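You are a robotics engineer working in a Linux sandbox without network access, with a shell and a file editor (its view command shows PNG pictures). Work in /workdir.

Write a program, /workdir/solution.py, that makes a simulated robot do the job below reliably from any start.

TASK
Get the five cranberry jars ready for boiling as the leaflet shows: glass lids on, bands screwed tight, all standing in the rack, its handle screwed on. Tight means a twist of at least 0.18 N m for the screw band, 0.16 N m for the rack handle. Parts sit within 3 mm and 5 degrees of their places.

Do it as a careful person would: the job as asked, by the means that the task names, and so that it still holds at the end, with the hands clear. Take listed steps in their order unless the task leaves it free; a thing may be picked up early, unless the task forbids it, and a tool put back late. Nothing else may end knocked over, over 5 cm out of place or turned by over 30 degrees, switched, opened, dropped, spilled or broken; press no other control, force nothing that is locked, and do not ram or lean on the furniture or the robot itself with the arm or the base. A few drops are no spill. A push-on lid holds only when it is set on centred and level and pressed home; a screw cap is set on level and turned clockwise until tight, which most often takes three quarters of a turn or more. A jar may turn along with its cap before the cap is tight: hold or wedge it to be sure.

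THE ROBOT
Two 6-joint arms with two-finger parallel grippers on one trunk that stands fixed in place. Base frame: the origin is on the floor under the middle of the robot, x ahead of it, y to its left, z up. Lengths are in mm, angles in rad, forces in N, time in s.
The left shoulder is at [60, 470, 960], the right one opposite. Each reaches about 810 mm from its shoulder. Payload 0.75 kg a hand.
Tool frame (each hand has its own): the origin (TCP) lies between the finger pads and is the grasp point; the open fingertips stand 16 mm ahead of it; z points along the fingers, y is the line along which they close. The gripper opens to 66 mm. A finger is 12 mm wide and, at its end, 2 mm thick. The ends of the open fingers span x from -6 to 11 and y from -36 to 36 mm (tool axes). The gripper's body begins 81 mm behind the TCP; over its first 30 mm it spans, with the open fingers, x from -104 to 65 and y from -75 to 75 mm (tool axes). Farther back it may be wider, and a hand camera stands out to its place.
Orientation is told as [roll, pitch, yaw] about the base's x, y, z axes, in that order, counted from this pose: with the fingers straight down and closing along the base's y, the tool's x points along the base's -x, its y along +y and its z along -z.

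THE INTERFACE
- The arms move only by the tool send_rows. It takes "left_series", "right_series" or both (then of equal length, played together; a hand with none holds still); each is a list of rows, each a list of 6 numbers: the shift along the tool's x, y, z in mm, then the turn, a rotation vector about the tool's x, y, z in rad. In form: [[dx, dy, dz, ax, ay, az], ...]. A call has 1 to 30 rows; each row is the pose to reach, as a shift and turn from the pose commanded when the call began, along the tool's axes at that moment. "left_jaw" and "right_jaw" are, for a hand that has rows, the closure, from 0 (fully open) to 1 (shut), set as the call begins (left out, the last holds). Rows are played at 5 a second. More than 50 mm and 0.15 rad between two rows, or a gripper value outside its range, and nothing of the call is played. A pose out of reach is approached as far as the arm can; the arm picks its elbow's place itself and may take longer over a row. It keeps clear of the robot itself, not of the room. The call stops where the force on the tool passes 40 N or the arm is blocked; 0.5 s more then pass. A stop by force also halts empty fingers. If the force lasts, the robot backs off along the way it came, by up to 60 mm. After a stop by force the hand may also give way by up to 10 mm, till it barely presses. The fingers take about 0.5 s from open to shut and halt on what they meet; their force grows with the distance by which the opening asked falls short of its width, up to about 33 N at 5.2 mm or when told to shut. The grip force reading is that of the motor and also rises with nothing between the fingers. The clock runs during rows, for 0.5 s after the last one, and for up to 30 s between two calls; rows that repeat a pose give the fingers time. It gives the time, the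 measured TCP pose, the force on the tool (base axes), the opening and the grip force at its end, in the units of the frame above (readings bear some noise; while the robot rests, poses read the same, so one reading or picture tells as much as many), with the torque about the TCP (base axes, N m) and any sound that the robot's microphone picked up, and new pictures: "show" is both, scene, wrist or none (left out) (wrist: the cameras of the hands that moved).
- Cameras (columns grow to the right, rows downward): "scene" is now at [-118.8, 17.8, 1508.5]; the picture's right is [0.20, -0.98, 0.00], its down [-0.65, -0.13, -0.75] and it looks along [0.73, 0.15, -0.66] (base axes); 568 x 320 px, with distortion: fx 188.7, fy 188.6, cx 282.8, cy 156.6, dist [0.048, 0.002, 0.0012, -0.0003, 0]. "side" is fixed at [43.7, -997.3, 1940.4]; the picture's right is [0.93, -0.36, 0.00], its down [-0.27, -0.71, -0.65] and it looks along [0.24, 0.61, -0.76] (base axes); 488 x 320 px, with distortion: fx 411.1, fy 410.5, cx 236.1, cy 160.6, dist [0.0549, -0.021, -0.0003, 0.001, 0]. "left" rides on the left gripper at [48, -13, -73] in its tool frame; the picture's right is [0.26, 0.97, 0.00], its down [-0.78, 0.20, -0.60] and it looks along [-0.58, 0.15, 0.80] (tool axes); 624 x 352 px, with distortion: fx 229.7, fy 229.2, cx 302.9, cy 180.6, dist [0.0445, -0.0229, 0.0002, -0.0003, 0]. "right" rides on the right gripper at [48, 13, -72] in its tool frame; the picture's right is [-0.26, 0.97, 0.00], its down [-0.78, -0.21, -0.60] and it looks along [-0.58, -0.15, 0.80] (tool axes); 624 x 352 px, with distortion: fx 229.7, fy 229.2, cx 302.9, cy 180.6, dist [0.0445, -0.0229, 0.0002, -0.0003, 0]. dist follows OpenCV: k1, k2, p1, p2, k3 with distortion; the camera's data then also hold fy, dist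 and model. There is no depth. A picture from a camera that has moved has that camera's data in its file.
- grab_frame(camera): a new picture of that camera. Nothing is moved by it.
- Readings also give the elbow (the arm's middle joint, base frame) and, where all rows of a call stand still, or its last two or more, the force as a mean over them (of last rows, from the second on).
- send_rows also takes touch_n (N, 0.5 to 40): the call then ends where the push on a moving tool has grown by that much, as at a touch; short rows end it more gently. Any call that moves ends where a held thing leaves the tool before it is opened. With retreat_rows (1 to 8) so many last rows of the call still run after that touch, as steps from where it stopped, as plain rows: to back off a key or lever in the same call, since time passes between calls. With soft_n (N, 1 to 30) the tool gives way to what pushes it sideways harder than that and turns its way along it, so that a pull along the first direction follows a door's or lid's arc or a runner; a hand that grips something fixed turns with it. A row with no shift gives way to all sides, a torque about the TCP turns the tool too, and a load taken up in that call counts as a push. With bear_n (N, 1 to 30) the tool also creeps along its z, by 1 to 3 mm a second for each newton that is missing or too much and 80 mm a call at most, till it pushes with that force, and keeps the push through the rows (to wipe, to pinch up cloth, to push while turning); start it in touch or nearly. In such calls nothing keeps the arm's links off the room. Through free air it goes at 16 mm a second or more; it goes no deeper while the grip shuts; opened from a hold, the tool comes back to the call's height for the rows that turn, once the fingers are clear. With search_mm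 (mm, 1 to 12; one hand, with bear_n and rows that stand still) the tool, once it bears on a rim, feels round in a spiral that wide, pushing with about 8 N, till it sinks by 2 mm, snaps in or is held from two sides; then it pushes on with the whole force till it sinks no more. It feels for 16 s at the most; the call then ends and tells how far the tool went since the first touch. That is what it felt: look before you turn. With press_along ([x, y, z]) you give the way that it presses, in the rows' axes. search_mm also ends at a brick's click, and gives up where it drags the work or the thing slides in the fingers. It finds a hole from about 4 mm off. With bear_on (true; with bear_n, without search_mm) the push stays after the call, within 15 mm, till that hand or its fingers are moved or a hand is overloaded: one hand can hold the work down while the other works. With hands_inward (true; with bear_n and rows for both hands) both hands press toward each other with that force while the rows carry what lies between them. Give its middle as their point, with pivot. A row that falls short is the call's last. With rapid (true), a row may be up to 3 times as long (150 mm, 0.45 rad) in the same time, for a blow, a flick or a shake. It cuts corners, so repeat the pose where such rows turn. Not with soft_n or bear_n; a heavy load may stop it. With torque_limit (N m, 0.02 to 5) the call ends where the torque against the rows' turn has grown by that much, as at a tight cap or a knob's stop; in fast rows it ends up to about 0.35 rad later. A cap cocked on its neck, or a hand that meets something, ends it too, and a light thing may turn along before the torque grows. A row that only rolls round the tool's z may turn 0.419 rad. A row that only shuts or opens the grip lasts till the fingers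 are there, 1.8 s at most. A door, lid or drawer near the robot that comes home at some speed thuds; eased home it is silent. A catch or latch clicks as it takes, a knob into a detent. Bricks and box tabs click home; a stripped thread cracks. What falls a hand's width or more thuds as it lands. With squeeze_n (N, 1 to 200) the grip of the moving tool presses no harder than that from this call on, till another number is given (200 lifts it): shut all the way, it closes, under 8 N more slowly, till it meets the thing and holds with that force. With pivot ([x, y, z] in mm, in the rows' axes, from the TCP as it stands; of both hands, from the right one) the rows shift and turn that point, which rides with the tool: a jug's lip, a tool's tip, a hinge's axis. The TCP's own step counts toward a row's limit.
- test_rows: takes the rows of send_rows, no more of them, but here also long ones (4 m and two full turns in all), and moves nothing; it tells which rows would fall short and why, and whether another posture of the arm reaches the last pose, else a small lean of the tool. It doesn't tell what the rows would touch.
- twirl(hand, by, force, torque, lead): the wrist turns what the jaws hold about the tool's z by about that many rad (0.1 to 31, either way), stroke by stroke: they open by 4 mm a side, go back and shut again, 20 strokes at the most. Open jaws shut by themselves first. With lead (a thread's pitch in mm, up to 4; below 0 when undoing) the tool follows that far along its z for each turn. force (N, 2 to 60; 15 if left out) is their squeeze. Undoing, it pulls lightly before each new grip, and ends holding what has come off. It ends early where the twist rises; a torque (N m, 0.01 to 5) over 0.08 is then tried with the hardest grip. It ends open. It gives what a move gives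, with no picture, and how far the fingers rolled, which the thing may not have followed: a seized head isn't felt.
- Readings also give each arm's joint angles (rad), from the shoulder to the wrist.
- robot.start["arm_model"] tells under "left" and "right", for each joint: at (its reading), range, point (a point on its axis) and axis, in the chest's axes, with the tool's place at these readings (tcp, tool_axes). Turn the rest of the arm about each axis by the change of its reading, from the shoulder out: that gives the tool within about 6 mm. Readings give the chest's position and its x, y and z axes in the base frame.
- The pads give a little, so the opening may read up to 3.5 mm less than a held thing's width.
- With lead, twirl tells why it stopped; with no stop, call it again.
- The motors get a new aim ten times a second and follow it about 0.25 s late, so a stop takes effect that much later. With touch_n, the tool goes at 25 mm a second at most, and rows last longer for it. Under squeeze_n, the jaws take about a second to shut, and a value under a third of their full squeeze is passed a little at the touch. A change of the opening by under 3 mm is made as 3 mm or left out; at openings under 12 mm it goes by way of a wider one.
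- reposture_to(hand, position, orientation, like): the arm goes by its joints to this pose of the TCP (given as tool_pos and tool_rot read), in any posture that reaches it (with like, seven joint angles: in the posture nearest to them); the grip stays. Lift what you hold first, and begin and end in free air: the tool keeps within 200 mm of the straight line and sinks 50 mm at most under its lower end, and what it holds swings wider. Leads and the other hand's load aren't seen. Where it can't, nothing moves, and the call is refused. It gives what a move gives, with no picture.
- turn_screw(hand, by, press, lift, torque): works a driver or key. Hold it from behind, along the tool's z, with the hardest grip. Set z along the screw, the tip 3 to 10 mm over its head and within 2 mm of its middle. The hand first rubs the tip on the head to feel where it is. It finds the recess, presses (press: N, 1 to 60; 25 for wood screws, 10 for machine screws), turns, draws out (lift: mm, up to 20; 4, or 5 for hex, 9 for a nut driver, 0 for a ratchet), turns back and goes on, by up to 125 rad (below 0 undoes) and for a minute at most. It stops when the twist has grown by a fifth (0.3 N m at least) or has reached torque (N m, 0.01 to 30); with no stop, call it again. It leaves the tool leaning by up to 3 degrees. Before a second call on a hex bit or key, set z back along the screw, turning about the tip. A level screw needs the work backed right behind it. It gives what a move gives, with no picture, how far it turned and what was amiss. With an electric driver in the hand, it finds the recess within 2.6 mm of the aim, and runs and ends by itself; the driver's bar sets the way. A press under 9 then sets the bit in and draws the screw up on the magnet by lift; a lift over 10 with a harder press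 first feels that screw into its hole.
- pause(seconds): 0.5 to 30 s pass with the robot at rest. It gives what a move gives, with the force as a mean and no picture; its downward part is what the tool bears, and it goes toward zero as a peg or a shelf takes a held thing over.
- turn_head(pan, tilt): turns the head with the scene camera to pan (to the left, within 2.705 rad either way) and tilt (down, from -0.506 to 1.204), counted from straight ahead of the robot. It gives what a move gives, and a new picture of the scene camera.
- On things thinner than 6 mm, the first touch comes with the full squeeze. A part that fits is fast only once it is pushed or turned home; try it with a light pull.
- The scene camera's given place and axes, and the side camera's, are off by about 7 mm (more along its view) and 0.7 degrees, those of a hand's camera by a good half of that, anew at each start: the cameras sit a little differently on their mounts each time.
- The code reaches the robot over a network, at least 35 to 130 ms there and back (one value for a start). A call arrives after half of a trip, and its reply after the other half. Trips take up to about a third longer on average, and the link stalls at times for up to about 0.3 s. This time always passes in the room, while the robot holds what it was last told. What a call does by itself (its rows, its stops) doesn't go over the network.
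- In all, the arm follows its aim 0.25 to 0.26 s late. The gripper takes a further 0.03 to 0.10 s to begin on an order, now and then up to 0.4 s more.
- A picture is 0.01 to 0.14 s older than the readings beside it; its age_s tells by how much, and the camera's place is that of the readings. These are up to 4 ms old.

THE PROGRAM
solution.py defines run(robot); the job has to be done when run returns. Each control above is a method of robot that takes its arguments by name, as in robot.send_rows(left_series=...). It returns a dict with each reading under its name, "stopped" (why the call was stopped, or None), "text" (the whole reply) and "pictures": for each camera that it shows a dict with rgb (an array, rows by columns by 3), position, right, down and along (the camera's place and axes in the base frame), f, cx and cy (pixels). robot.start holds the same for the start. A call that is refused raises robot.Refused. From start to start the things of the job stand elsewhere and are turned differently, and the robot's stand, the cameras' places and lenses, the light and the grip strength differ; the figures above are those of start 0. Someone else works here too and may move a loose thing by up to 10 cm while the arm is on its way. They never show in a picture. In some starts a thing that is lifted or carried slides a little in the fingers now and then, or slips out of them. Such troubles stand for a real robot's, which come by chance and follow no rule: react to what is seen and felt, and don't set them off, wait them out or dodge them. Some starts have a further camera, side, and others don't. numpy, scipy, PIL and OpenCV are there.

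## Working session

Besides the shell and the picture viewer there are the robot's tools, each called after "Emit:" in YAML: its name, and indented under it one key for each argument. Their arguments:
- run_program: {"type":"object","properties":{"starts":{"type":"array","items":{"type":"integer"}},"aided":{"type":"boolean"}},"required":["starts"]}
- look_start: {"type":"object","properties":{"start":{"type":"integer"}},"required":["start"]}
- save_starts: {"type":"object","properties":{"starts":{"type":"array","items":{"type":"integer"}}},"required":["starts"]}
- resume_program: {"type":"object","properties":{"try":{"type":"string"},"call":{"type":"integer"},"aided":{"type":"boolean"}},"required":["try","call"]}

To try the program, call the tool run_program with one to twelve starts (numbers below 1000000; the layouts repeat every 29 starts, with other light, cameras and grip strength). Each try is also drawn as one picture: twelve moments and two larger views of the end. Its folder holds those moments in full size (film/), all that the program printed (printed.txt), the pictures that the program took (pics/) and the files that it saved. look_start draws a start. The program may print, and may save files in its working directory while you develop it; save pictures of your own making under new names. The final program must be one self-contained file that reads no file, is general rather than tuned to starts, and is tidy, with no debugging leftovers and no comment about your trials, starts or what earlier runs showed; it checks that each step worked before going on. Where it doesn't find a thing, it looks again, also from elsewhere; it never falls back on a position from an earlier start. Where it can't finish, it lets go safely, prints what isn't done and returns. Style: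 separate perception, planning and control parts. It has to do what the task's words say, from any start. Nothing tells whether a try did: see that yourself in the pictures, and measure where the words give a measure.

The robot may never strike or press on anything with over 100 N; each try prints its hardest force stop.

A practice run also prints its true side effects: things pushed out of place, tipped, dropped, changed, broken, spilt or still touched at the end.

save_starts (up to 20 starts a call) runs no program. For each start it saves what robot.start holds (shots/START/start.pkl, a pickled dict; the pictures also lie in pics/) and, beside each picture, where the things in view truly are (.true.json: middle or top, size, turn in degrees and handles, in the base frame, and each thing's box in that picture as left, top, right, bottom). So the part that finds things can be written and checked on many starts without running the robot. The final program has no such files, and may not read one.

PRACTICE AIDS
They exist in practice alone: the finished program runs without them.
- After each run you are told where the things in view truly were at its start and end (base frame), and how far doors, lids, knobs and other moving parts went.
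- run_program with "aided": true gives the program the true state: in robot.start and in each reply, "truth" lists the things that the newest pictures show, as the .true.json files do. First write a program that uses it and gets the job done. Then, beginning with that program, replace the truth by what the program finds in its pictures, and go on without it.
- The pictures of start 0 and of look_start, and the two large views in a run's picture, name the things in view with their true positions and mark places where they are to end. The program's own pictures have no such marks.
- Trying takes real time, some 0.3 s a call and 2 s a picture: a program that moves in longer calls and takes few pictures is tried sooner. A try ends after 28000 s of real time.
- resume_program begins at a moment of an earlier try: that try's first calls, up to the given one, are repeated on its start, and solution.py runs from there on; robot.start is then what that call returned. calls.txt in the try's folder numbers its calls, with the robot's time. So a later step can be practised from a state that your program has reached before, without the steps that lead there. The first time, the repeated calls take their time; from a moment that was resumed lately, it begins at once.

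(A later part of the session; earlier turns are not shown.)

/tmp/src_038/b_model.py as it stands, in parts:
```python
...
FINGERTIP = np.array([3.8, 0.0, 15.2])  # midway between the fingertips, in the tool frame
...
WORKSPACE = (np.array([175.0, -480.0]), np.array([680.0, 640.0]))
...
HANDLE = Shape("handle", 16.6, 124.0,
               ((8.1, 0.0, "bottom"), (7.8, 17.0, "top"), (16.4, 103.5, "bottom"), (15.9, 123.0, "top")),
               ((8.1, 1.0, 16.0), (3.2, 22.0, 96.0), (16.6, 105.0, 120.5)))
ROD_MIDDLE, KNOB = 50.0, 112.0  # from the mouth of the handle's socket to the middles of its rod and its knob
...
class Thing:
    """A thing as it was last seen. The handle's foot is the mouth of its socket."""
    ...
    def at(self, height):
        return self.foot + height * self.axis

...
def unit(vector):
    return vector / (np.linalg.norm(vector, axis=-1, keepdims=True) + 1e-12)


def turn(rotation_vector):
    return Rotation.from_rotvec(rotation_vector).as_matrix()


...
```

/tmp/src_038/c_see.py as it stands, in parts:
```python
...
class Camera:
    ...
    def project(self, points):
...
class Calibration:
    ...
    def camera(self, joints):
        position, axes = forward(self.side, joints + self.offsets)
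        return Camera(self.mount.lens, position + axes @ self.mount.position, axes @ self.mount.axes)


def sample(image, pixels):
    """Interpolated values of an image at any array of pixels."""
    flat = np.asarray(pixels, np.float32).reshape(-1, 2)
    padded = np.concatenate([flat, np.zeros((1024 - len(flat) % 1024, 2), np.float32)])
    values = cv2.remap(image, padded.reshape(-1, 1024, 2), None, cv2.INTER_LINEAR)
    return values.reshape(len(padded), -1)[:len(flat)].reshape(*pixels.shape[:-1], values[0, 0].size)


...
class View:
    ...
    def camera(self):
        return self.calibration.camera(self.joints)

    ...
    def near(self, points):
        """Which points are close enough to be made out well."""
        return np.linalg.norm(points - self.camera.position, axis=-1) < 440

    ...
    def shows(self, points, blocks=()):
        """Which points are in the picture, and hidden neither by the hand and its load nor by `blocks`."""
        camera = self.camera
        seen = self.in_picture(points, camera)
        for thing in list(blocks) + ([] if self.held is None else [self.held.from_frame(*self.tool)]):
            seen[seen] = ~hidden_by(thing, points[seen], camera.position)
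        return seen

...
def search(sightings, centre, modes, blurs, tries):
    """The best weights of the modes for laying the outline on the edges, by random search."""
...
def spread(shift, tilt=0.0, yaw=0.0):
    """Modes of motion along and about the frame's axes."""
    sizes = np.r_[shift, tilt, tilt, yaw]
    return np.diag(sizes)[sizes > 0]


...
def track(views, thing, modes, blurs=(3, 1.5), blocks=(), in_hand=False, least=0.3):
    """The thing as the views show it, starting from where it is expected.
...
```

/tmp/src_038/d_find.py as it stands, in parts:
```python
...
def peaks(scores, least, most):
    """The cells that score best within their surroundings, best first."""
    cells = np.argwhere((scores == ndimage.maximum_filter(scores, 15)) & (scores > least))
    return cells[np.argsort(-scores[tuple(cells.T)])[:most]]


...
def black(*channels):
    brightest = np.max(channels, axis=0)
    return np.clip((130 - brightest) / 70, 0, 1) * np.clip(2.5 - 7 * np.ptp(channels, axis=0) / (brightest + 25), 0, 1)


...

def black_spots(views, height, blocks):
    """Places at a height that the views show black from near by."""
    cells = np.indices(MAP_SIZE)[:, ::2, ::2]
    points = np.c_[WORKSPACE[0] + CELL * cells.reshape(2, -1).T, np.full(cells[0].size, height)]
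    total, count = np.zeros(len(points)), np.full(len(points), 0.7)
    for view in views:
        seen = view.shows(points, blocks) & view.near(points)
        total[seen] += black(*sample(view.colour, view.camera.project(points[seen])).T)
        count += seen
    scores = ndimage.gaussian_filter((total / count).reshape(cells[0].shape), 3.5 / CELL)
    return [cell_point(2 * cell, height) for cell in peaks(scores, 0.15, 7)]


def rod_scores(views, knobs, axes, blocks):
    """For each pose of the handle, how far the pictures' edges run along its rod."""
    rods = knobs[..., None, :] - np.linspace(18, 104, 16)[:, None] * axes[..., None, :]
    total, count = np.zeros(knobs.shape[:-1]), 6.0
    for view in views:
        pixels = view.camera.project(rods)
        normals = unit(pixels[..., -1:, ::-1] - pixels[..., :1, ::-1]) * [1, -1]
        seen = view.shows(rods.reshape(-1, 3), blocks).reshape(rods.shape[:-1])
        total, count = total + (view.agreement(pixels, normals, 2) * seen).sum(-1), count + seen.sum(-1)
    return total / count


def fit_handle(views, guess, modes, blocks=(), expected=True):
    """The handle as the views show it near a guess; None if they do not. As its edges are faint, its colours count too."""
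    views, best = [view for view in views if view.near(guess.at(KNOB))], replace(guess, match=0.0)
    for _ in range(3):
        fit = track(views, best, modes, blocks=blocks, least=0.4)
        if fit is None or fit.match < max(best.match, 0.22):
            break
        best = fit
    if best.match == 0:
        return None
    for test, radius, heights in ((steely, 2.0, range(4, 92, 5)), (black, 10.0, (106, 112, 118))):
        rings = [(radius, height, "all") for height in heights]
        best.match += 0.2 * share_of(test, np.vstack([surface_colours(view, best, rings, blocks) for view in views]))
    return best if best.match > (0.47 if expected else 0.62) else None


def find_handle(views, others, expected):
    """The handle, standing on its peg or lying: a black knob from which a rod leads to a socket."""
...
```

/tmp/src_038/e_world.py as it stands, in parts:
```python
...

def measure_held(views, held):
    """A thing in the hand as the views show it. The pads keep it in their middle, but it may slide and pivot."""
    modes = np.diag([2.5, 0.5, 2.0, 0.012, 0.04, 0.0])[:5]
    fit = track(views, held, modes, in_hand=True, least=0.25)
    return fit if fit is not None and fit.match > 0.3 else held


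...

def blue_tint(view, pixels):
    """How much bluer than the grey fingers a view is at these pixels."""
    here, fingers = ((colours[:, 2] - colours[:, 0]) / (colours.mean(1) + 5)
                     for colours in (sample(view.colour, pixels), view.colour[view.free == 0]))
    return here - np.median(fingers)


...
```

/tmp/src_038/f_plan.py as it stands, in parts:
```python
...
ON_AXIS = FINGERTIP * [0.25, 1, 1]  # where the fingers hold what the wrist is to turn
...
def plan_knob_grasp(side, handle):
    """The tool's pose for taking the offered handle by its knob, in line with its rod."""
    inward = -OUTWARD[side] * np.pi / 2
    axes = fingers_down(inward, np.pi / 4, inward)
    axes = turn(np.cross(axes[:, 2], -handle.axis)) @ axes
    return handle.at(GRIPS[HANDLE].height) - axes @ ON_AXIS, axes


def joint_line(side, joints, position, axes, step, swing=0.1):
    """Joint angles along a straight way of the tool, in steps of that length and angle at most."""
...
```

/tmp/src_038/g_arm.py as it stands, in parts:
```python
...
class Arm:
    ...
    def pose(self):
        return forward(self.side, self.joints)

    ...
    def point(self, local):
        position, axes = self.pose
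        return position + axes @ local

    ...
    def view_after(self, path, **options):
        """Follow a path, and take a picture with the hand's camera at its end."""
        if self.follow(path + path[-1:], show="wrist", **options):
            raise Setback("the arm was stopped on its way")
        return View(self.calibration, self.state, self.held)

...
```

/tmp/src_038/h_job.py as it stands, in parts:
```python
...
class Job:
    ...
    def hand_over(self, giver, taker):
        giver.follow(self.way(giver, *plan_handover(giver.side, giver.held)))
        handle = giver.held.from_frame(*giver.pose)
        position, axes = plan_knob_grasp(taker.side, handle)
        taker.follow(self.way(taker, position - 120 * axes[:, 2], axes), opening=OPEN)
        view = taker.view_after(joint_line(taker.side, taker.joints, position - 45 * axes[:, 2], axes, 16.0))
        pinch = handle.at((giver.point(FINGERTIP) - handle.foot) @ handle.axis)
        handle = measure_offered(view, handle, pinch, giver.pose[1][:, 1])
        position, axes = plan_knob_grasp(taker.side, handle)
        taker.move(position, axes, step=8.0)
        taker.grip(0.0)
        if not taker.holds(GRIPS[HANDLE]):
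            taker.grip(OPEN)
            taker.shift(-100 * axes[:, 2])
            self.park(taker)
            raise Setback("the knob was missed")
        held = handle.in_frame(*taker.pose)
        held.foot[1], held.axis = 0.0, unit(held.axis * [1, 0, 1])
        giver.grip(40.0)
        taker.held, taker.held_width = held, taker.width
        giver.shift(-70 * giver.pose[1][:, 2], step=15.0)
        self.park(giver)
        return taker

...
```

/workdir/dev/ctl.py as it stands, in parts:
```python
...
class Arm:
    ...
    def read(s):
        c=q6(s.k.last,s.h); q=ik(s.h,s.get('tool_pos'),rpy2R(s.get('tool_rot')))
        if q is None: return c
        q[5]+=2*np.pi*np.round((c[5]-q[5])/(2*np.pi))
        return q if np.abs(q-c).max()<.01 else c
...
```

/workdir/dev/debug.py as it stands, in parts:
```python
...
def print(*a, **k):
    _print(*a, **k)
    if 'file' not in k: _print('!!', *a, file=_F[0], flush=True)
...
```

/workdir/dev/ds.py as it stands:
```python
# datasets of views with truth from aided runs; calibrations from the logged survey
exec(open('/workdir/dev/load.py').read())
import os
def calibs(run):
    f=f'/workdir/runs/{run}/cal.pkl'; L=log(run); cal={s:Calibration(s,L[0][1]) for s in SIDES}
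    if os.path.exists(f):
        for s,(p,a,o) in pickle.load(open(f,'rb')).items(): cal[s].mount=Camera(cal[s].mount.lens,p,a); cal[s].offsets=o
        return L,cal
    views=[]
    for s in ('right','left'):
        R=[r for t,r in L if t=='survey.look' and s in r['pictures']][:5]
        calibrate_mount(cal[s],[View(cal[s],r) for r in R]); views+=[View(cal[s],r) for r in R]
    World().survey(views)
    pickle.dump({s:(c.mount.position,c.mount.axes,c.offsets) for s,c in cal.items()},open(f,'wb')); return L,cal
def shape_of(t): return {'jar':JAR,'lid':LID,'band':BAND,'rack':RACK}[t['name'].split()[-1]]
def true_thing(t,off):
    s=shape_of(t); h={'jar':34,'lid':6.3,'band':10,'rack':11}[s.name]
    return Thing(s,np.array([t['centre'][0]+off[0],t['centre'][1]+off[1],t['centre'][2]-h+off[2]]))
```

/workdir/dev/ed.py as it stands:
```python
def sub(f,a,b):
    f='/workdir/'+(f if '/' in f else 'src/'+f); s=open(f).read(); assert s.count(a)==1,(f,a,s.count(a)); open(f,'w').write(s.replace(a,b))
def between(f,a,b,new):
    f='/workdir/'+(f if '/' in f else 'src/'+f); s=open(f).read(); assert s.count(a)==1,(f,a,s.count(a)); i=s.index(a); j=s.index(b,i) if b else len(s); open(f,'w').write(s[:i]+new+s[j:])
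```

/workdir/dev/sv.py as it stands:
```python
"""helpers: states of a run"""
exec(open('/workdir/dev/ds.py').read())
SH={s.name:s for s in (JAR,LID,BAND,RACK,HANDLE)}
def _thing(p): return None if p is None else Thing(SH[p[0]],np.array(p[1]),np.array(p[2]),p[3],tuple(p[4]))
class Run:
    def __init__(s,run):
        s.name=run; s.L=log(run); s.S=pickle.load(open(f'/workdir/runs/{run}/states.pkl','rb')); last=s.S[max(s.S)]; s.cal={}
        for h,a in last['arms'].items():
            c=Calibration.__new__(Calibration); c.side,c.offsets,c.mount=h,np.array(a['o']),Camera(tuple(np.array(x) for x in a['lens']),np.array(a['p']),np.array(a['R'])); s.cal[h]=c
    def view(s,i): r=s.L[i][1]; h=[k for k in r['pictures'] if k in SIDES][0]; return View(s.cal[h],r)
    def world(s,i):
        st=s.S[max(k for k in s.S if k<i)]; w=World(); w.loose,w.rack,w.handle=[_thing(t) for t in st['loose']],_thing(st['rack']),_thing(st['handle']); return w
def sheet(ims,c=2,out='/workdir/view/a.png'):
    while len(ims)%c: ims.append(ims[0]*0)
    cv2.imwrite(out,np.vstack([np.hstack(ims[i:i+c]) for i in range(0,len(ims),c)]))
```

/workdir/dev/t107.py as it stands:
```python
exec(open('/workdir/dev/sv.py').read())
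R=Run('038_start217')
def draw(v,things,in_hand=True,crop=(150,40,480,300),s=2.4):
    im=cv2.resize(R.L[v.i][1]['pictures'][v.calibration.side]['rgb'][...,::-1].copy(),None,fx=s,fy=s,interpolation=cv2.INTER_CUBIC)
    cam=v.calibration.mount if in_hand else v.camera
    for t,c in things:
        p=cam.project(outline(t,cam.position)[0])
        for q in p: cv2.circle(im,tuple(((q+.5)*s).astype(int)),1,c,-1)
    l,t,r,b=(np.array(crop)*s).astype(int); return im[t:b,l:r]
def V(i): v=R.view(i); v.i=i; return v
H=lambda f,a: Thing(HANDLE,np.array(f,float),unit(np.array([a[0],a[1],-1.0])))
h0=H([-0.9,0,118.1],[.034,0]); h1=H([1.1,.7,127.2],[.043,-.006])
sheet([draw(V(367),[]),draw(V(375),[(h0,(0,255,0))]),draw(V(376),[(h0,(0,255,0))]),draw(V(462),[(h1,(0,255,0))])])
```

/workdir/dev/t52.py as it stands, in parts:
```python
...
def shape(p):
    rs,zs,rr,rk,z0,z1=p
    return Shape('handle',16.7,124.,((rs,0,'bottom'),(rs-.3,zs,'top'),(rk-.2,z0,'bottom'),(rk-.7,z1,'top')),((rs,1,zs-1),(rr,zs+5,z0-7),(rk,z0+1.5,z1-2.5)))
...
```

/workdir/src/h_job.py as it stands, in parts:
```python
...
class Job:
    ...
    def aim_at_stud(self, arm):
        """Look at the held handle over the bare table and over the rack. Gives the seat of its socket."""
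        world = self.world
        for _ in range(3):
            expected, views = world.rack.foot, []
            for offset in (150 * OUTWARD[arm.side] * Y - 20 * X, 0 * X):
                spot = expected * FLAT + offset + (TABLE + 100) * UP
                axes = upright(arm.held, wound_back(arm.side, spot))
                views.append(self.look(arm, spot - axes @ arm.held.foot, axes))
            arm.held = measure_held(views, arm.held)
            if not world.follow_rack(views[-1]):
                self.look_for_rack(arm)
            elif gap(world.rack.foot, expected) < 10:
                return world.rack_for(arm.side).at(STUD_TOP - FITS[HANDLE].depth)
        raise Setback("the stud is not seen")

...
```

View /workdir/view/a.png

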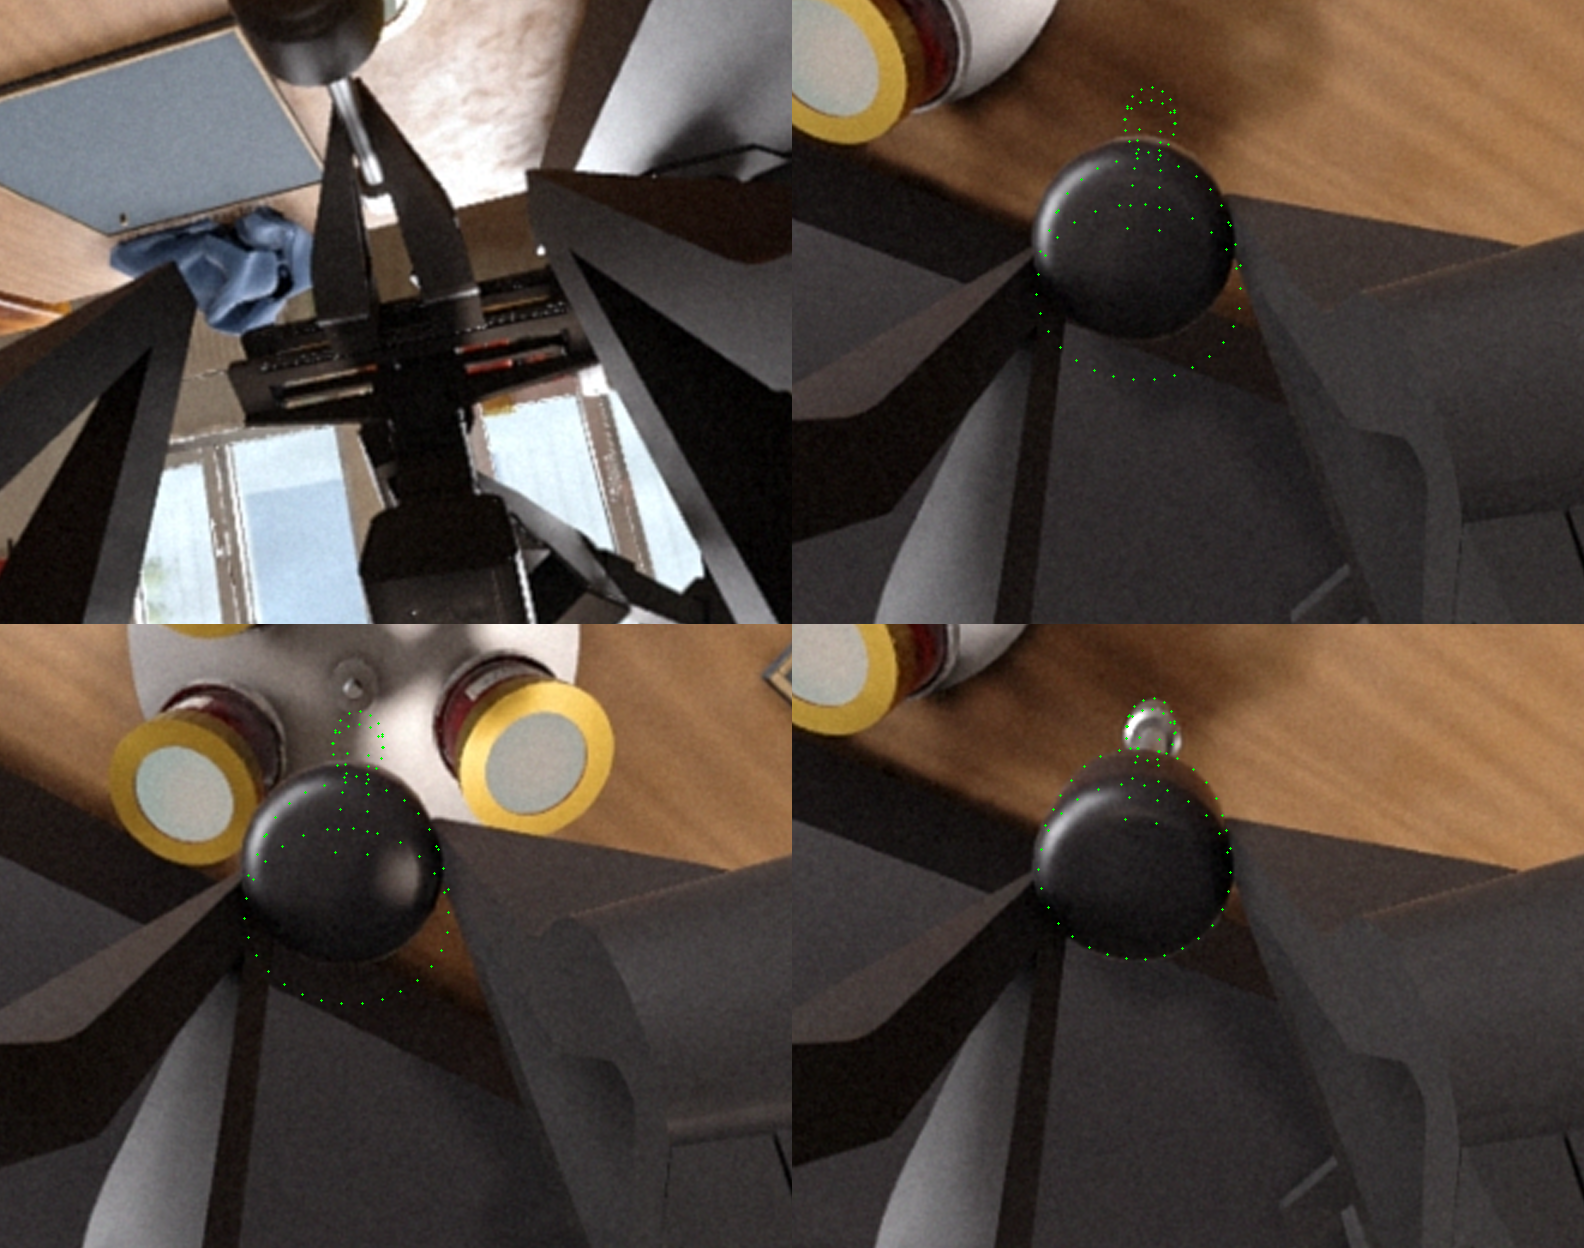

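```bash
cd /workdir && for d in runs/032_* runs/036_* runs/038_*; do echo "$d $(grep 'hand_over.move' $d/trace.txt | head -1 | sed 's/.*z(/z(/' | cut -d' ' -f1-2) $(grep 'held handle' $d/trace.txt | head -1 | sed 's/held handle//; s/est.*//; s/handle//' | tr -s ' ') n=$(grep -c 'held handle' $d/trace.txt) $(grep -c 'not caught' $d/trace.txt)"; done
```

```text
runs/032_start104 z(-0.000 0.718)  [ 2. 0. 118.8] ax(-0.004 -0.000) m0.43 -> [ 4.4 0.3 120.2] ax(-0.037 -0.005) m0.47  n=1 0
runs/032_start108   [ -0.3 0. 119. ] ax(0.006 0.000) m0.78 -> [ -2.9 -2.2 118.9] ax(0.028 0.022) m0.55  n=2 0
runs/032_start110 z(0.011 0.694)  [ 1.9 0. 121.7] ax(-0.005 -0.000) m0.50 -> [ 2.3 -0.6 123.9] ax(-0.010 0.002) m0.47  n=1 0
runs/032_start111   n=0 0
runs/032_start113 z(-0.005 0.703)  [ 2.1 0. 119.5] ax(-0.008 -0.000) m0.53 -> [ 1.8 -1.3 122.1] ax(-0.010 0.009) m0.47  n=1 0
runs/032_start114   [ 4.4 0. 118.8] ax(-0.020 0.000) m0.77 -> [ 0.3 -2.3 118.3] ax(0.016 0.022) m0.49  n=1 0
runs/032_start117 z(-0.001 0.688)  [ 1.6 0. 121.3] ax(0.001 -0.000) m0.50 -> [ 1.3 -1.3 122.8] ax(-0.013 0.009) m0.48  n=1 0
runs/032_start121 z(-0.011 0.685)  [ 0.6 0. 122.4] ax(-0.002 -0.000) m0.39 -> [ 0.7 0.2 120.5] ax(0.011 -0.004) m0.51  n=1 0
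runs/032_start128 z(0.002 0.696)  [ 1.9 0. 121.6] ax(-0.004 -0.000) m0.52 -> [ 1.5 -1. 123.1] ax(-0.008 0.004) m0.51  n=1 0
runs/032_start138 z(-0.004 0.706)  [ 2.2 0. 119.8] ax(0.000 -0.000) m0.46 -> [ 2.5 -0.6 122.5] ax(-0.004 0.003) m0.51  n=1 0
runs/032_start145 z(-0.000 0.700)  [ 3.1 0. 121. ] ax(-0.004 -0.000) m0.37 -> [ 3.6 -1.2 121.4] ax(-0.019 0.010) m0.53  n=1 0
runs/032_start156 z(0.002 0.675)  [ 3.3 0. 120.2] ax(-0.002 0.000) m0.50 -> [ 3. -0.4 122.3] ax(-0.008 0.001) m0.51  n=1 0
runs/036_start111 z(0.000 0.724)  [ 3.6 0. 119.9] ax(-0.006 -0.000) m0.46 -> [ 4.3 -0.3 120.5] ax(-0.027 0.000) m0.57  n=1 0
runs/036_start116 z(0.009 0.664)  [ 1.7 0. 119.1] ax(-0.003 -0.000) m0.34 -> [-14.7 0.6 120.2] ax(0.131 -0.007) m0.38  n=1 0
runs/036_start140 z(-0.008 0.700)  [ 1.7 0. 120.1] ax(0.001 -0.000) m0.48 -> [ 1.6 -0.7 127.2] ax(-0.001 0.005) m0.51  n=1 0
runs/036_start150 z(-0.004 0.711)  [ 1.6 0. 120.5] ax(-0.001 -0.000) m0.45 -> [ 4.6 0.3 119.9] ax(-0.037 -0.006) m0.47  n=5 0
runs/036_start158 z(0.000 0.699)  [ 1.2 0. 120.2] ax(-0.002 -0.000) m0.40 -> [ 5.5 -0.6 116.4] ax(-0.031 0.002) m0.46  n=2 0
runs/036_start200 z(0.002 0.709)  [ 3.1 0. 119.8] ax(-0.008 -0.000) m0.48 -> [ 4.3 -0.6 119.4] ax(-0.017 0.001) m0.45  n=2 0
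runs/036_start201   n=0 0
runs/036_start202 z(-0.006 0.698)  [ 1.8 0. 121.6] ax(0.000 -0.000) m0.51 -> [ 1.8 -0.5 123.3] ax(0.001 0.001) m0.46  n=1 0
runs/036_start203 z(0.001 0.711)  [ 4.8 0. 120. ] ax(-0.008 -0.000) m0.45 -> [ 11.7 -0.8 120. ] ax(-0.071 0.006) m0.49  n=1 0
runs/036_start204 z(0.001 0.676)  [ 2.4 0. 120.2] ax(-0.000 0.000) m0.54 -> [ 2. -0.1 121.9] ax(-0.000 -0.001) m0.49  n=2 0
runs/036_start205   n=0 0
runs/036_start89   [ -0.1 0. 119.3] ax(0.009 -0.000) m0.72 -> [ -1.2 -1.9 117.6] ax(0.022 0.016) m0.41  n=1 0
runs/038_start206 z(-0.002 0.727)  [ 2.7 0. 121. ] ax(-0.008 0.000) m0.50 -> [ 2.4 -1.7 122.1] ax(-0.023 0.013) m0.52  n=1 0
runs/038_start207   [ -0.7 0. 121.2] ax(0.014 -0.000) m0.75 -> [ -0.8 0.2 121.5] ax(0.011 0.002) m0.52  n=1 0
runs/038_start208 z(-0.019 0.687)  [ 2.2 0. 120.6] ax(-0.005 -0.000) m0.38 -> [ 2.8 0. 122.9] ax(-0.022 0.000) m0.44  n=2 0
runs/038_start209   [ -3.1 0. 117. ] ax(0.032 0.000) m0.82 -> [ -5.2 0.6 116.8] ax(0.053 -0.001) m0.45  n=3 0
runs/038_start210 z(0.003 0.711)  [ 0.8 0. 119.8] ax(-0.001 -0.000) m0.45 -> [ 1.7 -0.5 120. ] ax(-0.020 -0.001) m0.45  n=1 0
runs/038_start211 z(-0.003 0.703)  [ 4.8 0. 120.9] ax(-0.006 -0.000) m0.51 -> [ 4.6 -0.1 123.9] ax(-0.016 0.000) m0.43  n=1 0
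runs/038_start212 z(0.006 0.759)  [ 2.8 0. 121.6] ax(-0.006 -0.000) m0.42 -> [ -1.5 -0. 124.3] ax(0.027 -0.002) m0.45  n=2 0
runs/038_start213   n=0 0
runs/038_start214 z(-0.005 0.671)  [ 3.8 0. 121.1] ax(-0.003 -0.000) m0.60 -> [ 3.2 -0.5 123.1] ax(-0.006 0.002) m0.49  n=1 0
runs/038_start215 z(-0.007 0.706)  [ 2.4 0. 120. ] ax(-0.000 -0.000) m0.52 -> [ 3.5 -0.9 125.6] ax(-0.020 0.007) m0.50  n=2 0
runs/038_start216 z(0.002 0.697)  [ 3.9 0. 119.7] ax(-0.005 0.000) m0.56 -> [ 4. -0.6 121.5] ax(-0.008 0.003) m0.49  n=2 0
runs/038_start217 z(0.004 0.978)  [ -0.9 0. 118.1] ax(0.034 0.000) m0.27 -> [ -0.9 0. 118.1] ax(0.034 0.000) m0.27  n=9 7
```

```bash
cd /workdir && cat > dev/t108.py <<'E'
exec(open('/workdir/dev/t107.py').read().split('sheet(')[0])
import time
def pivoted(thing,pinch,hinge,angle):
    t=turn(angle*hinge); return replace(thing,foot=pinch+t@(thing.foot-pinch),axis=t@thing.axis)
modes=np.diag([2.5, 0.5, 2.0, 0.012, 0.04, 0.0])[:5]
ims=[]
for a,b in ((375,376),(419,420),(453,454),(462,463)):
    vs=[V(a),V(b)]; fits=[]
    for ang in (0,-.15,.15,-.3,.3):
      for sl in (0,7):
        g=pivoted(h0,ON_AXIS,Y,ang); g=replace(g,foot=g.foot-sl*g.axis)
        f=track(vs,g,modes,in_hand=True,least=.25); fits.append(f); print(a,ang,sl,f.foot.round(1),f.axis.round(3),round(f.match,2))
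    f=max(fits,key=lambda f:f.match); ims.append(draw(vs[0],[(f,(0,255,0))]))
sheet(ims)
E
time python3 dev/t108.py
```

```text
375 0 0 [  4.1  -0.7 118.6] [ 0.01  0.01 -1.  ] 0.19
375 0 7 [ -0.1  -0.6 127.9] [ 0.04  0.   -1.  ] 0.27
375 -0.15 0 [-18.6   0.2 118.5] [ 0.22  0.   -0.97] 0.21
375 -0.15 7 [-20.4  -0.1 124.4] [ 0.22  0.   -0.97] 0.33
375 0.15 0 [ 19.1   1.5 117.2] [-0.12 -0.01 -0.99] 0.17
375 0.15 7 [ 14.6  -0.5 127.5] [-0.09  0.   -1.  ] 0.19
375 -0.3 0 [-20.7   1.4 120.5] [ 0.25 -0.01 -0.97] 0.32
375 -0.3 7 [-21.1   0.5 124.2] [ 0.23 -0.   -0.97] 0.32
375 0.3 0 [ 43.4  -0.5 111.7] [-0.34  0.   -0.94] 0.14
375 0.3 7 [ 35.6  -0.4 123.4] [-0.29  0.   -0.96] 0.19
419 0 0 [ -9.2   4.4 119. ] [ 0.12 -0.03 -0.99] 0.16
419 0 7 [-11.2   2.5 126.3] [ 0.14 -0.02 -0.99] 0.24
419 -0.15 0 [-16.4   1.  121. ] [ 0.21 -0.01 -0.98] 0.39
419 -0.15 7 [-17.1   0.7 123.2] [ 0.2  -0.   -0.98] 0.33
419 0.15 0 [ 15.1  -0.3 119.7] [-0.08  0.   -1.  ] 0.24
419 0.15 7 [ 14.9  -0.5 126.8] [-0.09  0.   -1.  ] 0.23
419 -0.3 0 [-23.2   0.4 118.8] [ 0.27  0.   -0.96] 0.3
419 -0.3 7 [-26.3   0.2 121.5] [ 0.28 -0.   -0.96] 0.28
419 0.3 0 [ 41.4  -0.9 113.7] [-0.32  0.01 -0.95] 0.15
419 0.3 7 [ 41.7  -1.3 119.4] [-0.33  0.01 -0.94] 0.22
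453 0 0 [  9.7  -1.2 122.8] [-0.02  0.01 -1.  ] 0.41
453 0 7 [  9.   -1.7 127.6] [-0.03  0.01 -1.  ] 0.5
453 -0.15 0 [-13.9  -0.  116.3] [ 0.14  0.   -0.99] 0.12
453 -0.15 7 [-16.3   0.6 123.9] [ 0.2  -0.   -0.98] 0.24
453 0.15 0 [ 14.   -0.  119.2] [-0.08  0.   -1.  ] 0.3
453 0.15 7 [ 12.5  -0.6 127. ] [-0.06  0.   -1.  ] 0.49
453 -0.3 0 [-26.9   0.8 116.3] [ 0.32 -0.   -0.95] 0.23
453 -0.3 7 [-28.9   1.3 121.6] [ 0.31 -0.01 -0.95] 0.2
453 0.3 0 [ 15.8   0.2 117.6] [-0.15 -0.   -0.99] 0.23
453 0.3 7 [ 34.4  -0.3 124.1] [-0.26  0.   -0.97] 0.3
462 0 0 [  2.9   1.3 119.7] [ 0.03 -0.01 -1.  ] 0.24
462 0 7 [  1.    0.9 127.7] [ 0.04 -0.01 -1.  ] 0.43
462 -0.15 0 [  2.5   1.3 119.5] [ 0.05 -0.01 -1.  ] 0.32
462 -0.15 7 [ -2.5   1.8 127.7] [ 0.07 -0.01 -1.  ] 0.44
462 0.15 0 [  4.1   1.9 118.5] [-0.01 -0.01 -1.  ] 0.24
462 0.15 7 [  2.3   0.7 124.3] [-0.   -0.01 -1.  ] 0.26
462 -0.3 0 [-34.6   0.9 112.7] [ 0.39  0.   -0.92] 0.23
462 -0.3 7 [-40.5  -0.2 118.5] [ 0.39  0.   -0.92] 0.27
462 0.3 0 [ 30.1   2.2 116. ] [-0.24 -0.01 -0.97] 0.12
462 0.3 7 [ 28.7   1.3 125.3] [-0.21 -0.01 -0.98] 0.28
real	0m1.087s
user	0m1.162s
sys	0m0.129s
```

View /workdir/view/a.png

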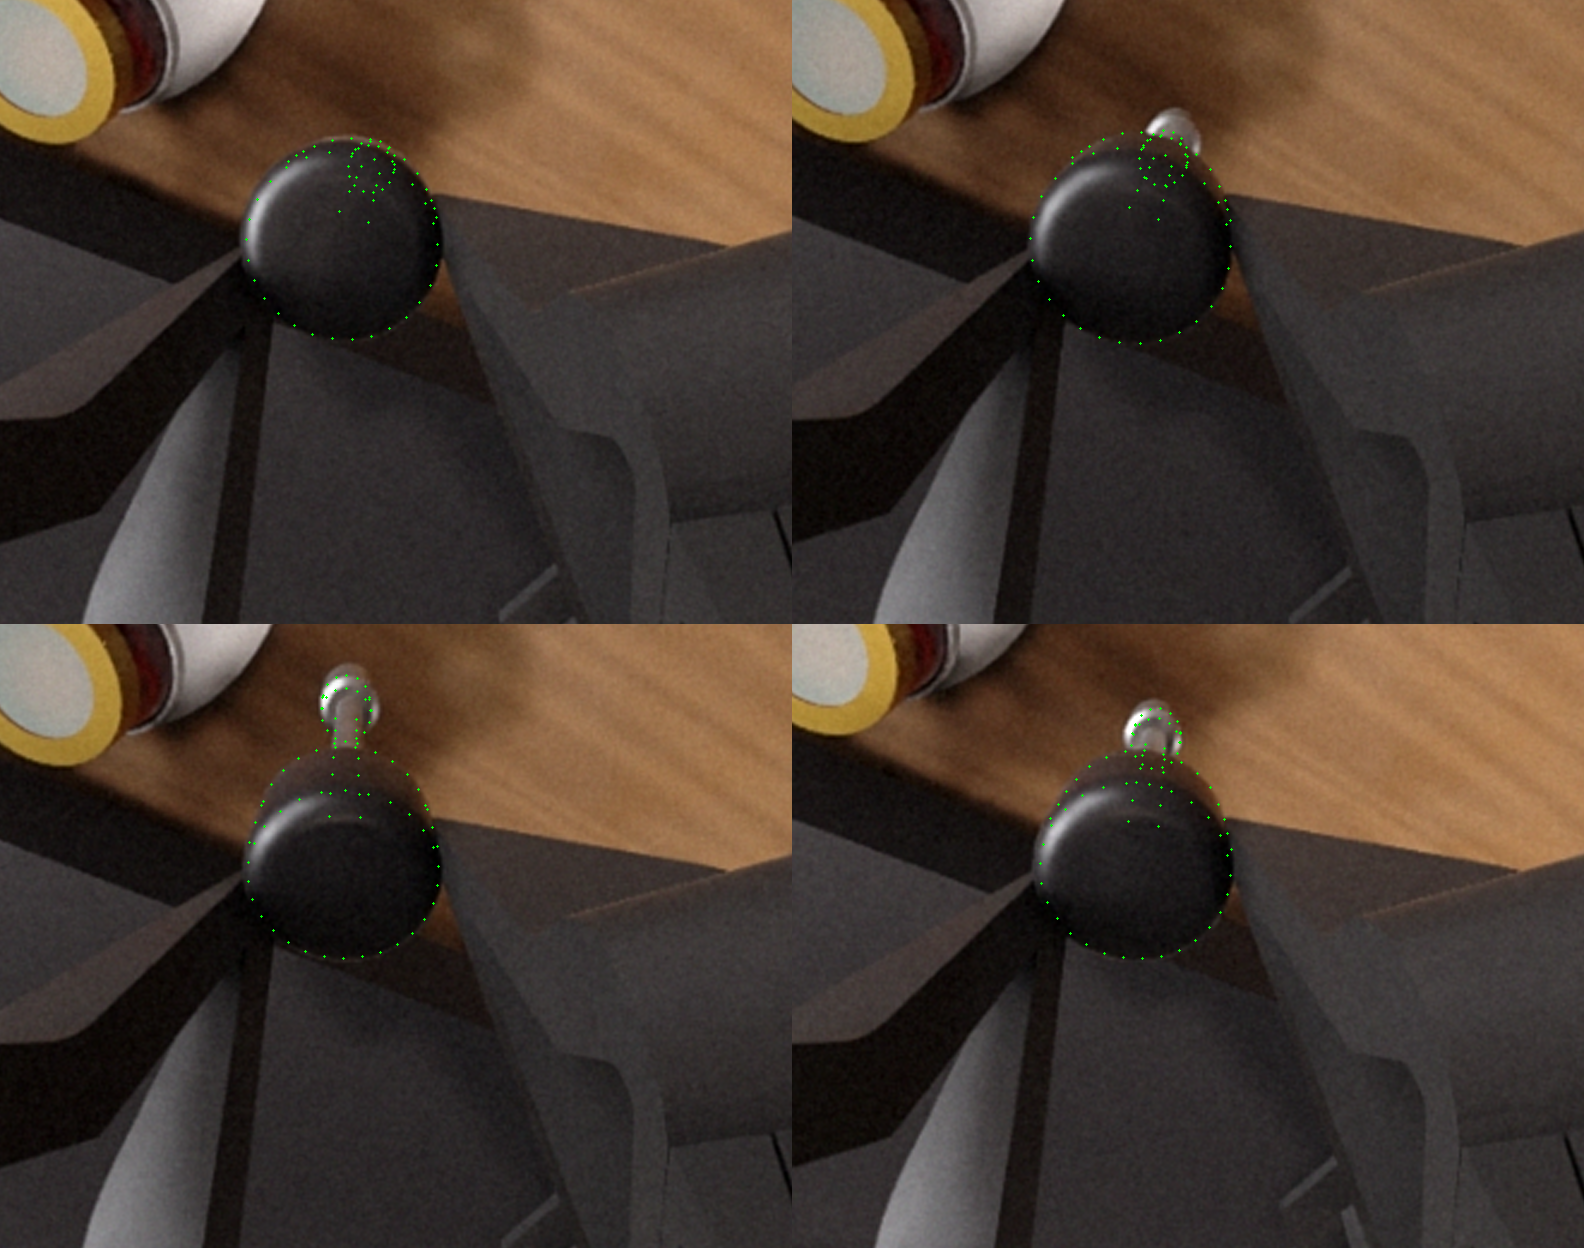

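```bash
cd /workdir && cat > /tmp/ed1.py <<'E'
exec(open('/workdir/dev/ed.py').read())
between('d_find.py','def black_spots(','def rod_scores(','''def black_spots(views, height, blocks):
    """Places at a height that the views show black from near by. A knob may jut out beyond the workspace."""
    xs, ys = (np.arange(low, high, 4.0) for low, high in zip(WORKSPACE[0], WORKSPACE[1] + [KNOB - ROD_MIDDLE, 0]))
    grid = np.stack(np.broadcast_arrays(xs[:, None], ys, height), -1)
    points = grid.reshape(-1, 3)
    total, count = np.zeros(len(points)), np.full(len(points), 0.7)
    for view in views:
        seen = view.shows(points, blocks) & view.near(points)
        total[seen] += black(*sample(view.colour, view.camera.project(points[seen])).T)
        count += seen
    scores = ndimage.gaussian_filter((total / count).reshape(grid.shape[:2]), 1.75)
    return [grid[i, j] for i, j in peaks(scores, 0.15, 10)]


''')
between('e_world.py','def measure_held(','def blue_tint(','''def pivoted(thing, point, rotation_vector):
    """The thing turned about a point."""
    turned = turn(rotation_vector)
    return replace(thing, foot=point + turned @ (thing.foot - point), axis=turned @ thing.axis)


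def best_fit(fits, least, default):
    return max((fit for fit in fits if fit is not None and fit.match > least), key=lambda fit: fit.match, default=default)


def measure_held(views, held):
    """A thing in the hand as the views show it. The pads keep it in their middle, but it may slide and pivot."""
    modes, guesses = np.diag([2.5, 0.5, 2.0, 0.012, 0.04, 0.0])[:5], [held]
    if held.shape is HANDLE:
        guesses = [pivoted(replace(held, foot=held.at(-slid)), FINGERTIP, angle * Y)
                   for slid in (0.0, 6.0) for angle in (0.0, -0.15, 0.15)]
    return best_fit([track(views, guess, modes, in_hand=True, least=0.25) for guess in guesses], 0.3, held)


def measure_offered(view, handle, pinch, hinge):
    """The handle that the other hand holds out. It may have slid, and pivoted about the line between that hand's pads."""
    pivot = np.r_[np.cross(hinge, handle.at(HANDLE.height) - pinch), hinge]
    modes = np.vstack([spread([2.0, 2.0, 2.0], 0.01, 0.01), 0.08 * pivot, np.r_[3 * handle.axis, 0, 0, 0]])
    guesses = [pivoted(handle, pinch, angle * hinge) for angle in (0.0, -0.2, 0.2, -0.4, 0.4, -0.6, 0.6)]
    return best_fit([track([view], guess, modes) for guess in guesses], 0.25, handle)


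''')
sub('h_job.py','''        view = taker.view_after(joint_line(taker.side, taker.joints, position - 45 * axes[:, 2], axes, 16.0))
        pinch = handle.at((giver.point(FINGERTIP) - handle.foot) @ handle.axis)
        handle = measure_offered(view, handle, pinch, giver.pose[1][:, 1])
        position, axes = plan_knob_grasp(taker.side, handle)
''','''        for _ in range(3):
            view = taker.view_after(joint_line(taker.side, taker.joints, position - 45 * axes[:, 2], axes, 16.0))
            pinch = handle.at((giver.point(FINGERTIP) - handle.foot) @ handle.axis)
            handle = measure_offered(view, handle, pinch, giver.pose[1][:, 1])
            before, (position, axes) = position, plan_knob_grasp(taker.side, handle)
            if np.linalg.norm(position - before) < 10:
                break
''')
E
cat dev/ed.py; python3 /tmp/ed1.py && cat dev/load.py && grep -n "def black_spots" -A14 src/d_find.py | head -30
```

```text
def sub(f,a,b):
    f='/workdir/'+(f if '/' in f else 'src/'+f); s=open(f).read(); assert s.count(a)==1,(f,a,s.count(a)); open(f,'w').write(s.replace(a,b))
def between(f,a,b,new):
    f='/workdir/'+(f if '/' in f else 'src/'+f); s=open(f).read(); assert s.count(a)==1,(f,a,s.count(a)); i=s.index(a); j=s.index(b,i) if b else len(s); open(f,'w').write(s[:i]+new+s[j:])
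import glob,pickle,sys,time,json
for _f in sorted(glob.glob('/workdir/src/*.py')): exec(compile(open(_f).read(),_f,'exec'))
sys.path.insert(0,'/workdir/dev'); from mont import mont
np.set_printoptions(suppress=True,precision=2,linewidth=200)
def log(run):
    L=pickle.load(open(f'/workdir/runs/{run}/log.pkl','rb')); last={}; out=[]
    for e in L: last={**last,'pictures':{},**e[-1]}; out.append((e[0],last))
    return out
def truths(r):
    S={'jar':JAR,'lid':LID,'band':BAND,'rack':RACK}; o=[]
    for t in r['truth']:
        s=S[t['name'].split()[-1]]; h={'jar':34,'lid':6.3,'band':10,'rack':11}[s.name]; z=t['centre'][2]-h
        z=min((745,751,749,z),key=lambda v:abs(v-z) if v!=z else .6)
        o.append(Thing(s,np.array([*t['centre'][:2],z],float),yaw=np.radians(t['yaw']+90),match=t['tilt']))
    return o
def draw(view,things,S=2,cam=None,im=None,col=(0,255,0),text=True):
    cam=cam or view.camera; H,W=view.strength.shape
    if im is None: im=cv2.resize(view.colour[::-1,::-1,::-1].astype(np.uint8),None,fx=S,fy=S,interpolation=cv2.INTER_CUBIC)
    f=lambda u:(np.array([W-1,H-1])-u+.5)*S-.5
    for t in things:
        if t is None: continue
        for u in f(cam.project(outline(t,cam.position)[0])):
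            if abs(u).max()<5000: cv2.circle(im,tuple(np.round(u*8).astype(int).tolist()),6,col,-1,cv2.LINE_AA,3)
        u=f(cam.project(t.at(t.shape.height)))
        if text and abs(u).max()<5000: cv2.putText(im,'%s%.2f'%(t.shape.name[0],t.match),(int(u[0])-15,int(u[1])),0,.4,(0,255,255),1)
    return im
139:def black_spots(views, height, blocks):
140-    """Places at a height that the views show black from near by. A knob may jut out beyond the workspace."""
141-    xs, ys = (np.arange(low, high, 4.0) for low, high in zip(WORKSPACE[0], WORKSPACE[1] + [KNOB - ROD_MIDDLE, 0]))
142-    grid = np.stack(np.broadcast_arrays(xs[:, None], ys, height), -1)
143-    points = grid.reshape(-1, 3)
144-    total, count = np.zeros(len(points)), np.full(len(points), 0.7)
145-    for view in views:
146-        seen = view.shows(points, blocks) & view.near(points)
147-        total[seen] += black(*sample(view.colour, view.camera.project(points[seen])).T)
148-        count += seen
149-    scores = ndimage.gaussian_filter((total / count).reshape(grid.shape[:2]), 1.75)
150-    return [grid[i, j] for i, j in peaks(scores, 0.15, 10)]
151-
152-
153-def rod_scores(views, knobs, axes, blocks):
```

```bash
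cd /workdir && cat > dev/t109.py <<'E'
exec(open('/workdir/dev/sv.py').read())
import re
runs=sorted(os.path.basename(d) for p in sys.argv[1:] for d in glob.glob(f'/workdir/runs/{p}*'))
f=lambda h:'None' if h is None else '%s %s m%.2f'%(h.foot.round(),h.axis.round(2),h.match)
for name in runs:
    R=Run(name); idx=[i for i,(t,r) in enumerate(R.L) if t=='survey.look' and r['pictures']][:10]
    w=R.world(idx[-1]+1); t=time.time(); h=find_handle([R.view(i) for i in idx],w.loose,None); dt=time.time()-t
    tr=open(f'/workdir/runs/{name}/trace.txt').read()
    m=re.search(r'held handle \[(.*?)\] ax\((.*?)\) m(\S+) -> handle \[(.*?)\] ax\((.*?)\) m(\S+)',tr); s=''
    if m:
        g=Thing(HANDLE,np.array(m[1].split(),float),unit(np.r_[np.array(m[2].split(),float),-1]))
        j=[i for i,(t,r) in enumerate(R.L) if t.endswith('aim_at_stud.look') and r['pictures']][:2]
        n=measure_held([R.view(i) for i in j],g); s='| held was [%s] m%s now %s m%.2f'%(' '.join(m[4].split()),m[6],n.foot.round(1),n.match)
    print(name[4:],'was',f(w.handle),'now',f(h),'%.1fs'%dt,s,flush=True)
E
(timeout 500 python3 dev/t109.py 038 > /tmp/o1.txt 2>&1 &) ; timeout 500 python3 dev/t109.py 036 032 | tr -s ' '; cat /tmp/o1.txt | tr -s ' '
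```

```text
start104 was [576. 304. 766.] [-0.25 0.97 0.03] m0.00 now [576. 304. 766.] [-0.25 0.97 0.03] m0.96 2.3s | held was [4.4 0.3 120.2] m0.47 now [ 4.7 0.5 120.3] m0.50
start108 was [621. 463. 750.] [0. 0.01 1. ] m0.00 now [621. 463. 750.] [0. 0.01 1. ] m0.89 2.5s | held was [-2.9 -2.2 118.9] m0.55 now [ -3.1 -2.1 119.3] m0.50
start110 was [526. 418. 762.] [-0.9 0.43 0.07] m0.00 now [526. 418. 762.] [-0.9 0.43 0.07] m0.81 2.3s | held was [2.3 -0.6 123.9] m0.47 now [ 2.4 -0.5 124. ] m0.47
start111 was [500. 501. 765.] [-0.72 -0.69 0.04] m0.00 now [500. 501. 765.] [-0.72 -0.69 0.04] m0.85 2.4s 
start113 was None now [709. 394. 758.] [-1. 0.03 0.09] m0.80 2.4s | held was [1.8 -1.3 122.1] m0.47 now [ 1.8 -1.3 122.1] m0.47
start114 was [629. 456. 750.] [0. 0.01 1. ] m0.00 now [629. 456. 750.] [0. 0.01 1. ] m0.88 2.3s | held was [0.3 -2.3 118.3] m0.49 now [ 0.2 -2.3 118.3] m0.49
start117 was [580. 538. 768.] [ 0.08 -1. 0.02] m0.00 now [580. 538. 768.] [ 0.08 -1. 0.02] m0.88 2.5s | held was [1.3 -1.3 122.8] m0.48 now [ 1.3 -1.3 123.4] m0.51
start121 was [585. 538. 764.] [ 0.34 -0.94 0.04] m0.00 now [585. 538. 764.] [ 0.34 -0.94 0.04] m0.82 2.2s | held was [0.7 0.2 120.5] m0.51 now [ 0.7 0.2 120.4] m0.50
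start128 was [639. 555. 765.] [-0.57 -0.82 0.04] m0.00 now [639. 555. 765.] [-0.57 -0.82 0.04] m0.80 2.2s | held was [1.5 -1. 123.1] m0.51 now [ -1.4 0.8 123.1] m0.52
start138 was [522. 317. 763.] [-0.88 0.48 0.06] m0.00 now [522. 317. 763.] [-0.88 0.48 0.06] m0.97 2.6s | held was [2.5 -0.6 122.5] m0.51 now [ 2.5 -0.6 122.6] m0.53
start145 was [645. 549. 758.] [-0.33 -0.94 0.09] m0.00 now [645. 549. 758.] [-0.33 -0.94 0.09] m0.89 2.6s | held was [3.6 -1.2 121.4] m0.53 now [ 3.6 -1.2 121.3] m0.53
start156 was [554. 483. 761.] [ 0.36 -0.93 0.06] m0.00 now [554. 483. 761.] [ 0.36 -0.93 0.06] m0.78 2.4s | held was [3. -0.4 122.3] m0.51 now [ 3. -0.3 122.3] m0.53
start111 was [500. 501. 765.] [-0.72 -0.69 0.04] m0.00 now [500. 501. 765.] [-0.72 -0.69 0.04] m0.86 2.6s | held was [4.3 -0.3 120.5] m0.57 now [ 0.6 -1.8 120.6] m0.61
start116 was [643. 549. 761.] [-0.31 -0.95 0.07] m0.00 now [643. 549. 761.] [-0.31 -0.95 0.07] m0.83 2.1s | held was [-14.7 0.6 120.2] m0.38 now [-16.9 -1.3 119.5] m0.42
start140 was [500. 500. 764.] [-0.72 -0.69 0.04] m0.00 now [500. 500. 764.] [-0.72 -0.69 0.04] m0.93 2.6s | held was [1.6 -0.7 127.2] m0.51 now [ -0.2 -1.5 127.5] m0.54
start150 was None now [586. 535. 761.] [ 0.35 -0.94 0.04] m0.91 2.3s | held was [4.6 0.3 119.9] m0.47 now [ 8.7 1.6 120. ] m0.49
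start158 was None now None 2.4s | held was [5.5 -0.6 116.4] m0.46 now [ 2. 0.7 117.2] m0.49
start200 was [709. 393. 758.] [-0.99 0.04 0.1 ] m0.00 now [709. 393. 758.] [-0.99 0.04 0.1 ] m0.96 2.5s | held was [4.3 -0.6 119.4] m0.45 now [ 4.3 -0.6 119.9] m0.47
start201 was [628. 460. 750.] [0. 0.01 1. ] m0.00 now [628. 460. 750.] [0. 0.01 1. ] m0.86 2.4s 
start202 was None now None 2.1s | held was [1.8 -0.5 123.3] m0.46 now [ -2.2 -1.7 124.2] m0.51
start203 was [645. 546. 758.] [-0.34 -0.94 0.1 ] m0.00 now [645. 546. 758.] [-0.34 -0.94 0.1 ] m0.83 2.1s | held was [11.7 -0.8 120.] m0.49 now [ 11.7 -0.8 120.5] m0.54
start204 was [580. 539. 768.] [ 0.08 -1. 0.03] m0.00 now [580. 539. 768.] [ 0.08 -1. 0.03] m0.83 2.5s | held was [2. -0.1 121.9] m0.49 now [ 1.9 -0.1 122.2] m0.52
start205 was [628. 408. 751.] [-0.01 0.01 1. ] m0.00 now [628. 408. 751.] [-0.01 0.01 1. ] m0.86 2.4s 
start89 was [627. 408. 751.] [ 0. -0. 1.] m0.00 now [627. 408. 751.] [ 0. -0. 1.] m0.90 2.4s | held was [-1.2 -1.9 117.6] m0.41 now [ -1.2 -1.9 117.6] m0.40
start206 was [644. 478. 762.] [-1. -0.02 0.07] m0.00 now [644. 478. 762.] [-1. -0.02 0.07] m0.91 2.6s | held was [2.4 -1.7 122.1] m0.52 now [ -1.7 -2.8 123.2] m0.53
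start207 was [623. 460. 754.] [0. 0.01 1. ] m0.00 now [623. 460. 754.] [0. 0.01 1. ] m0.84 2.6s | held was [-0.8 0.2 121.5] m0.52 now [ -0.8 0.2 121.5] m0.52
start208 was [584. 532. 759.] [ 0.36 -0.93 0.07] m0.00 now [584. 532. 759.] [ 0.36 -0.93 0.07] m0.82 1.9s | held was [2.8 0. 122.9] m0.44 now [ 2.6 -0.3 124.6] m0.46
start209 was [632. 457. 749.] [0.01 0.01 1. ] m0.00 now [632. 457. 749.] [0.01 0.01 1. ] m0.92 2.3s | held was [-5.2 0.6 116.8] m0.45 now [ -5. -2.1 117.3] m0.46
start210 was [410. 444. 762.] [ 0.77 -0.64 0.06] m0.00 now [410. 444. 762.] [ 0.77 -0.64 0.06] m0.69 2.9s | held was [1.7 -0.5 120.] m0.45 now [ -1.3 -2. 120.3] m0.53
start211 was [488. 411. 762.] [ 0.93 -0.36 0.06] m0.00 now [488. 411. 762.] [ 0.93 -0.36 0.06] m0.83 2.7s | held was [4.6 -0.1 123.9] m0.43 now [ 4.4 -0.4 125.4] m0.43
start212 was [680. 422. 758.] [-0.53 0.84 0.08] m0.00 now [680. 422. 758.] [-0.53 0.84 0.08] m0.74 2.2s | held was [-1.5 -0. 124.3] m0.45 now [ -4.7 -1.6 124.6] m0.53
start213 was None now [597. 416. 760.] [ 0.9 -0.43 0.05] m0.84 2.3s 
start214 was [551. 483. 761.] [ 0.36 -0.93 0.07] m0.00 now [551. 483. 761.] [ 0.36 -0.93 0.07] m0.86 2.6s | held was [3.2 -0.5 123.1] m0.49 now [ 3.3 -0.3 123.4] m0.50
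start215 was None now [640. 554. 764.] [-0.57 -0.82 0.04] m0.80 2.2s | held was [3.5 -0.9 125.6] m0.50 now [ 3.4 -1. 126.1] m0.52
start216 was None now None 2.6s | held was [4. -0.6 121.5] m0.49 now [ 0.7 0.3 121.6] m0.53
start217 was [545. 381. 764.] [ 0.88 -0.47 0.06] m0.00 now [545. 381. 764.] [ 0.88 -0.47 0.06] m0.99 2.5s | held was [-0.9 0. 118.1] m0.27 now [-20.3 -0.1 124.2] m0.33
```

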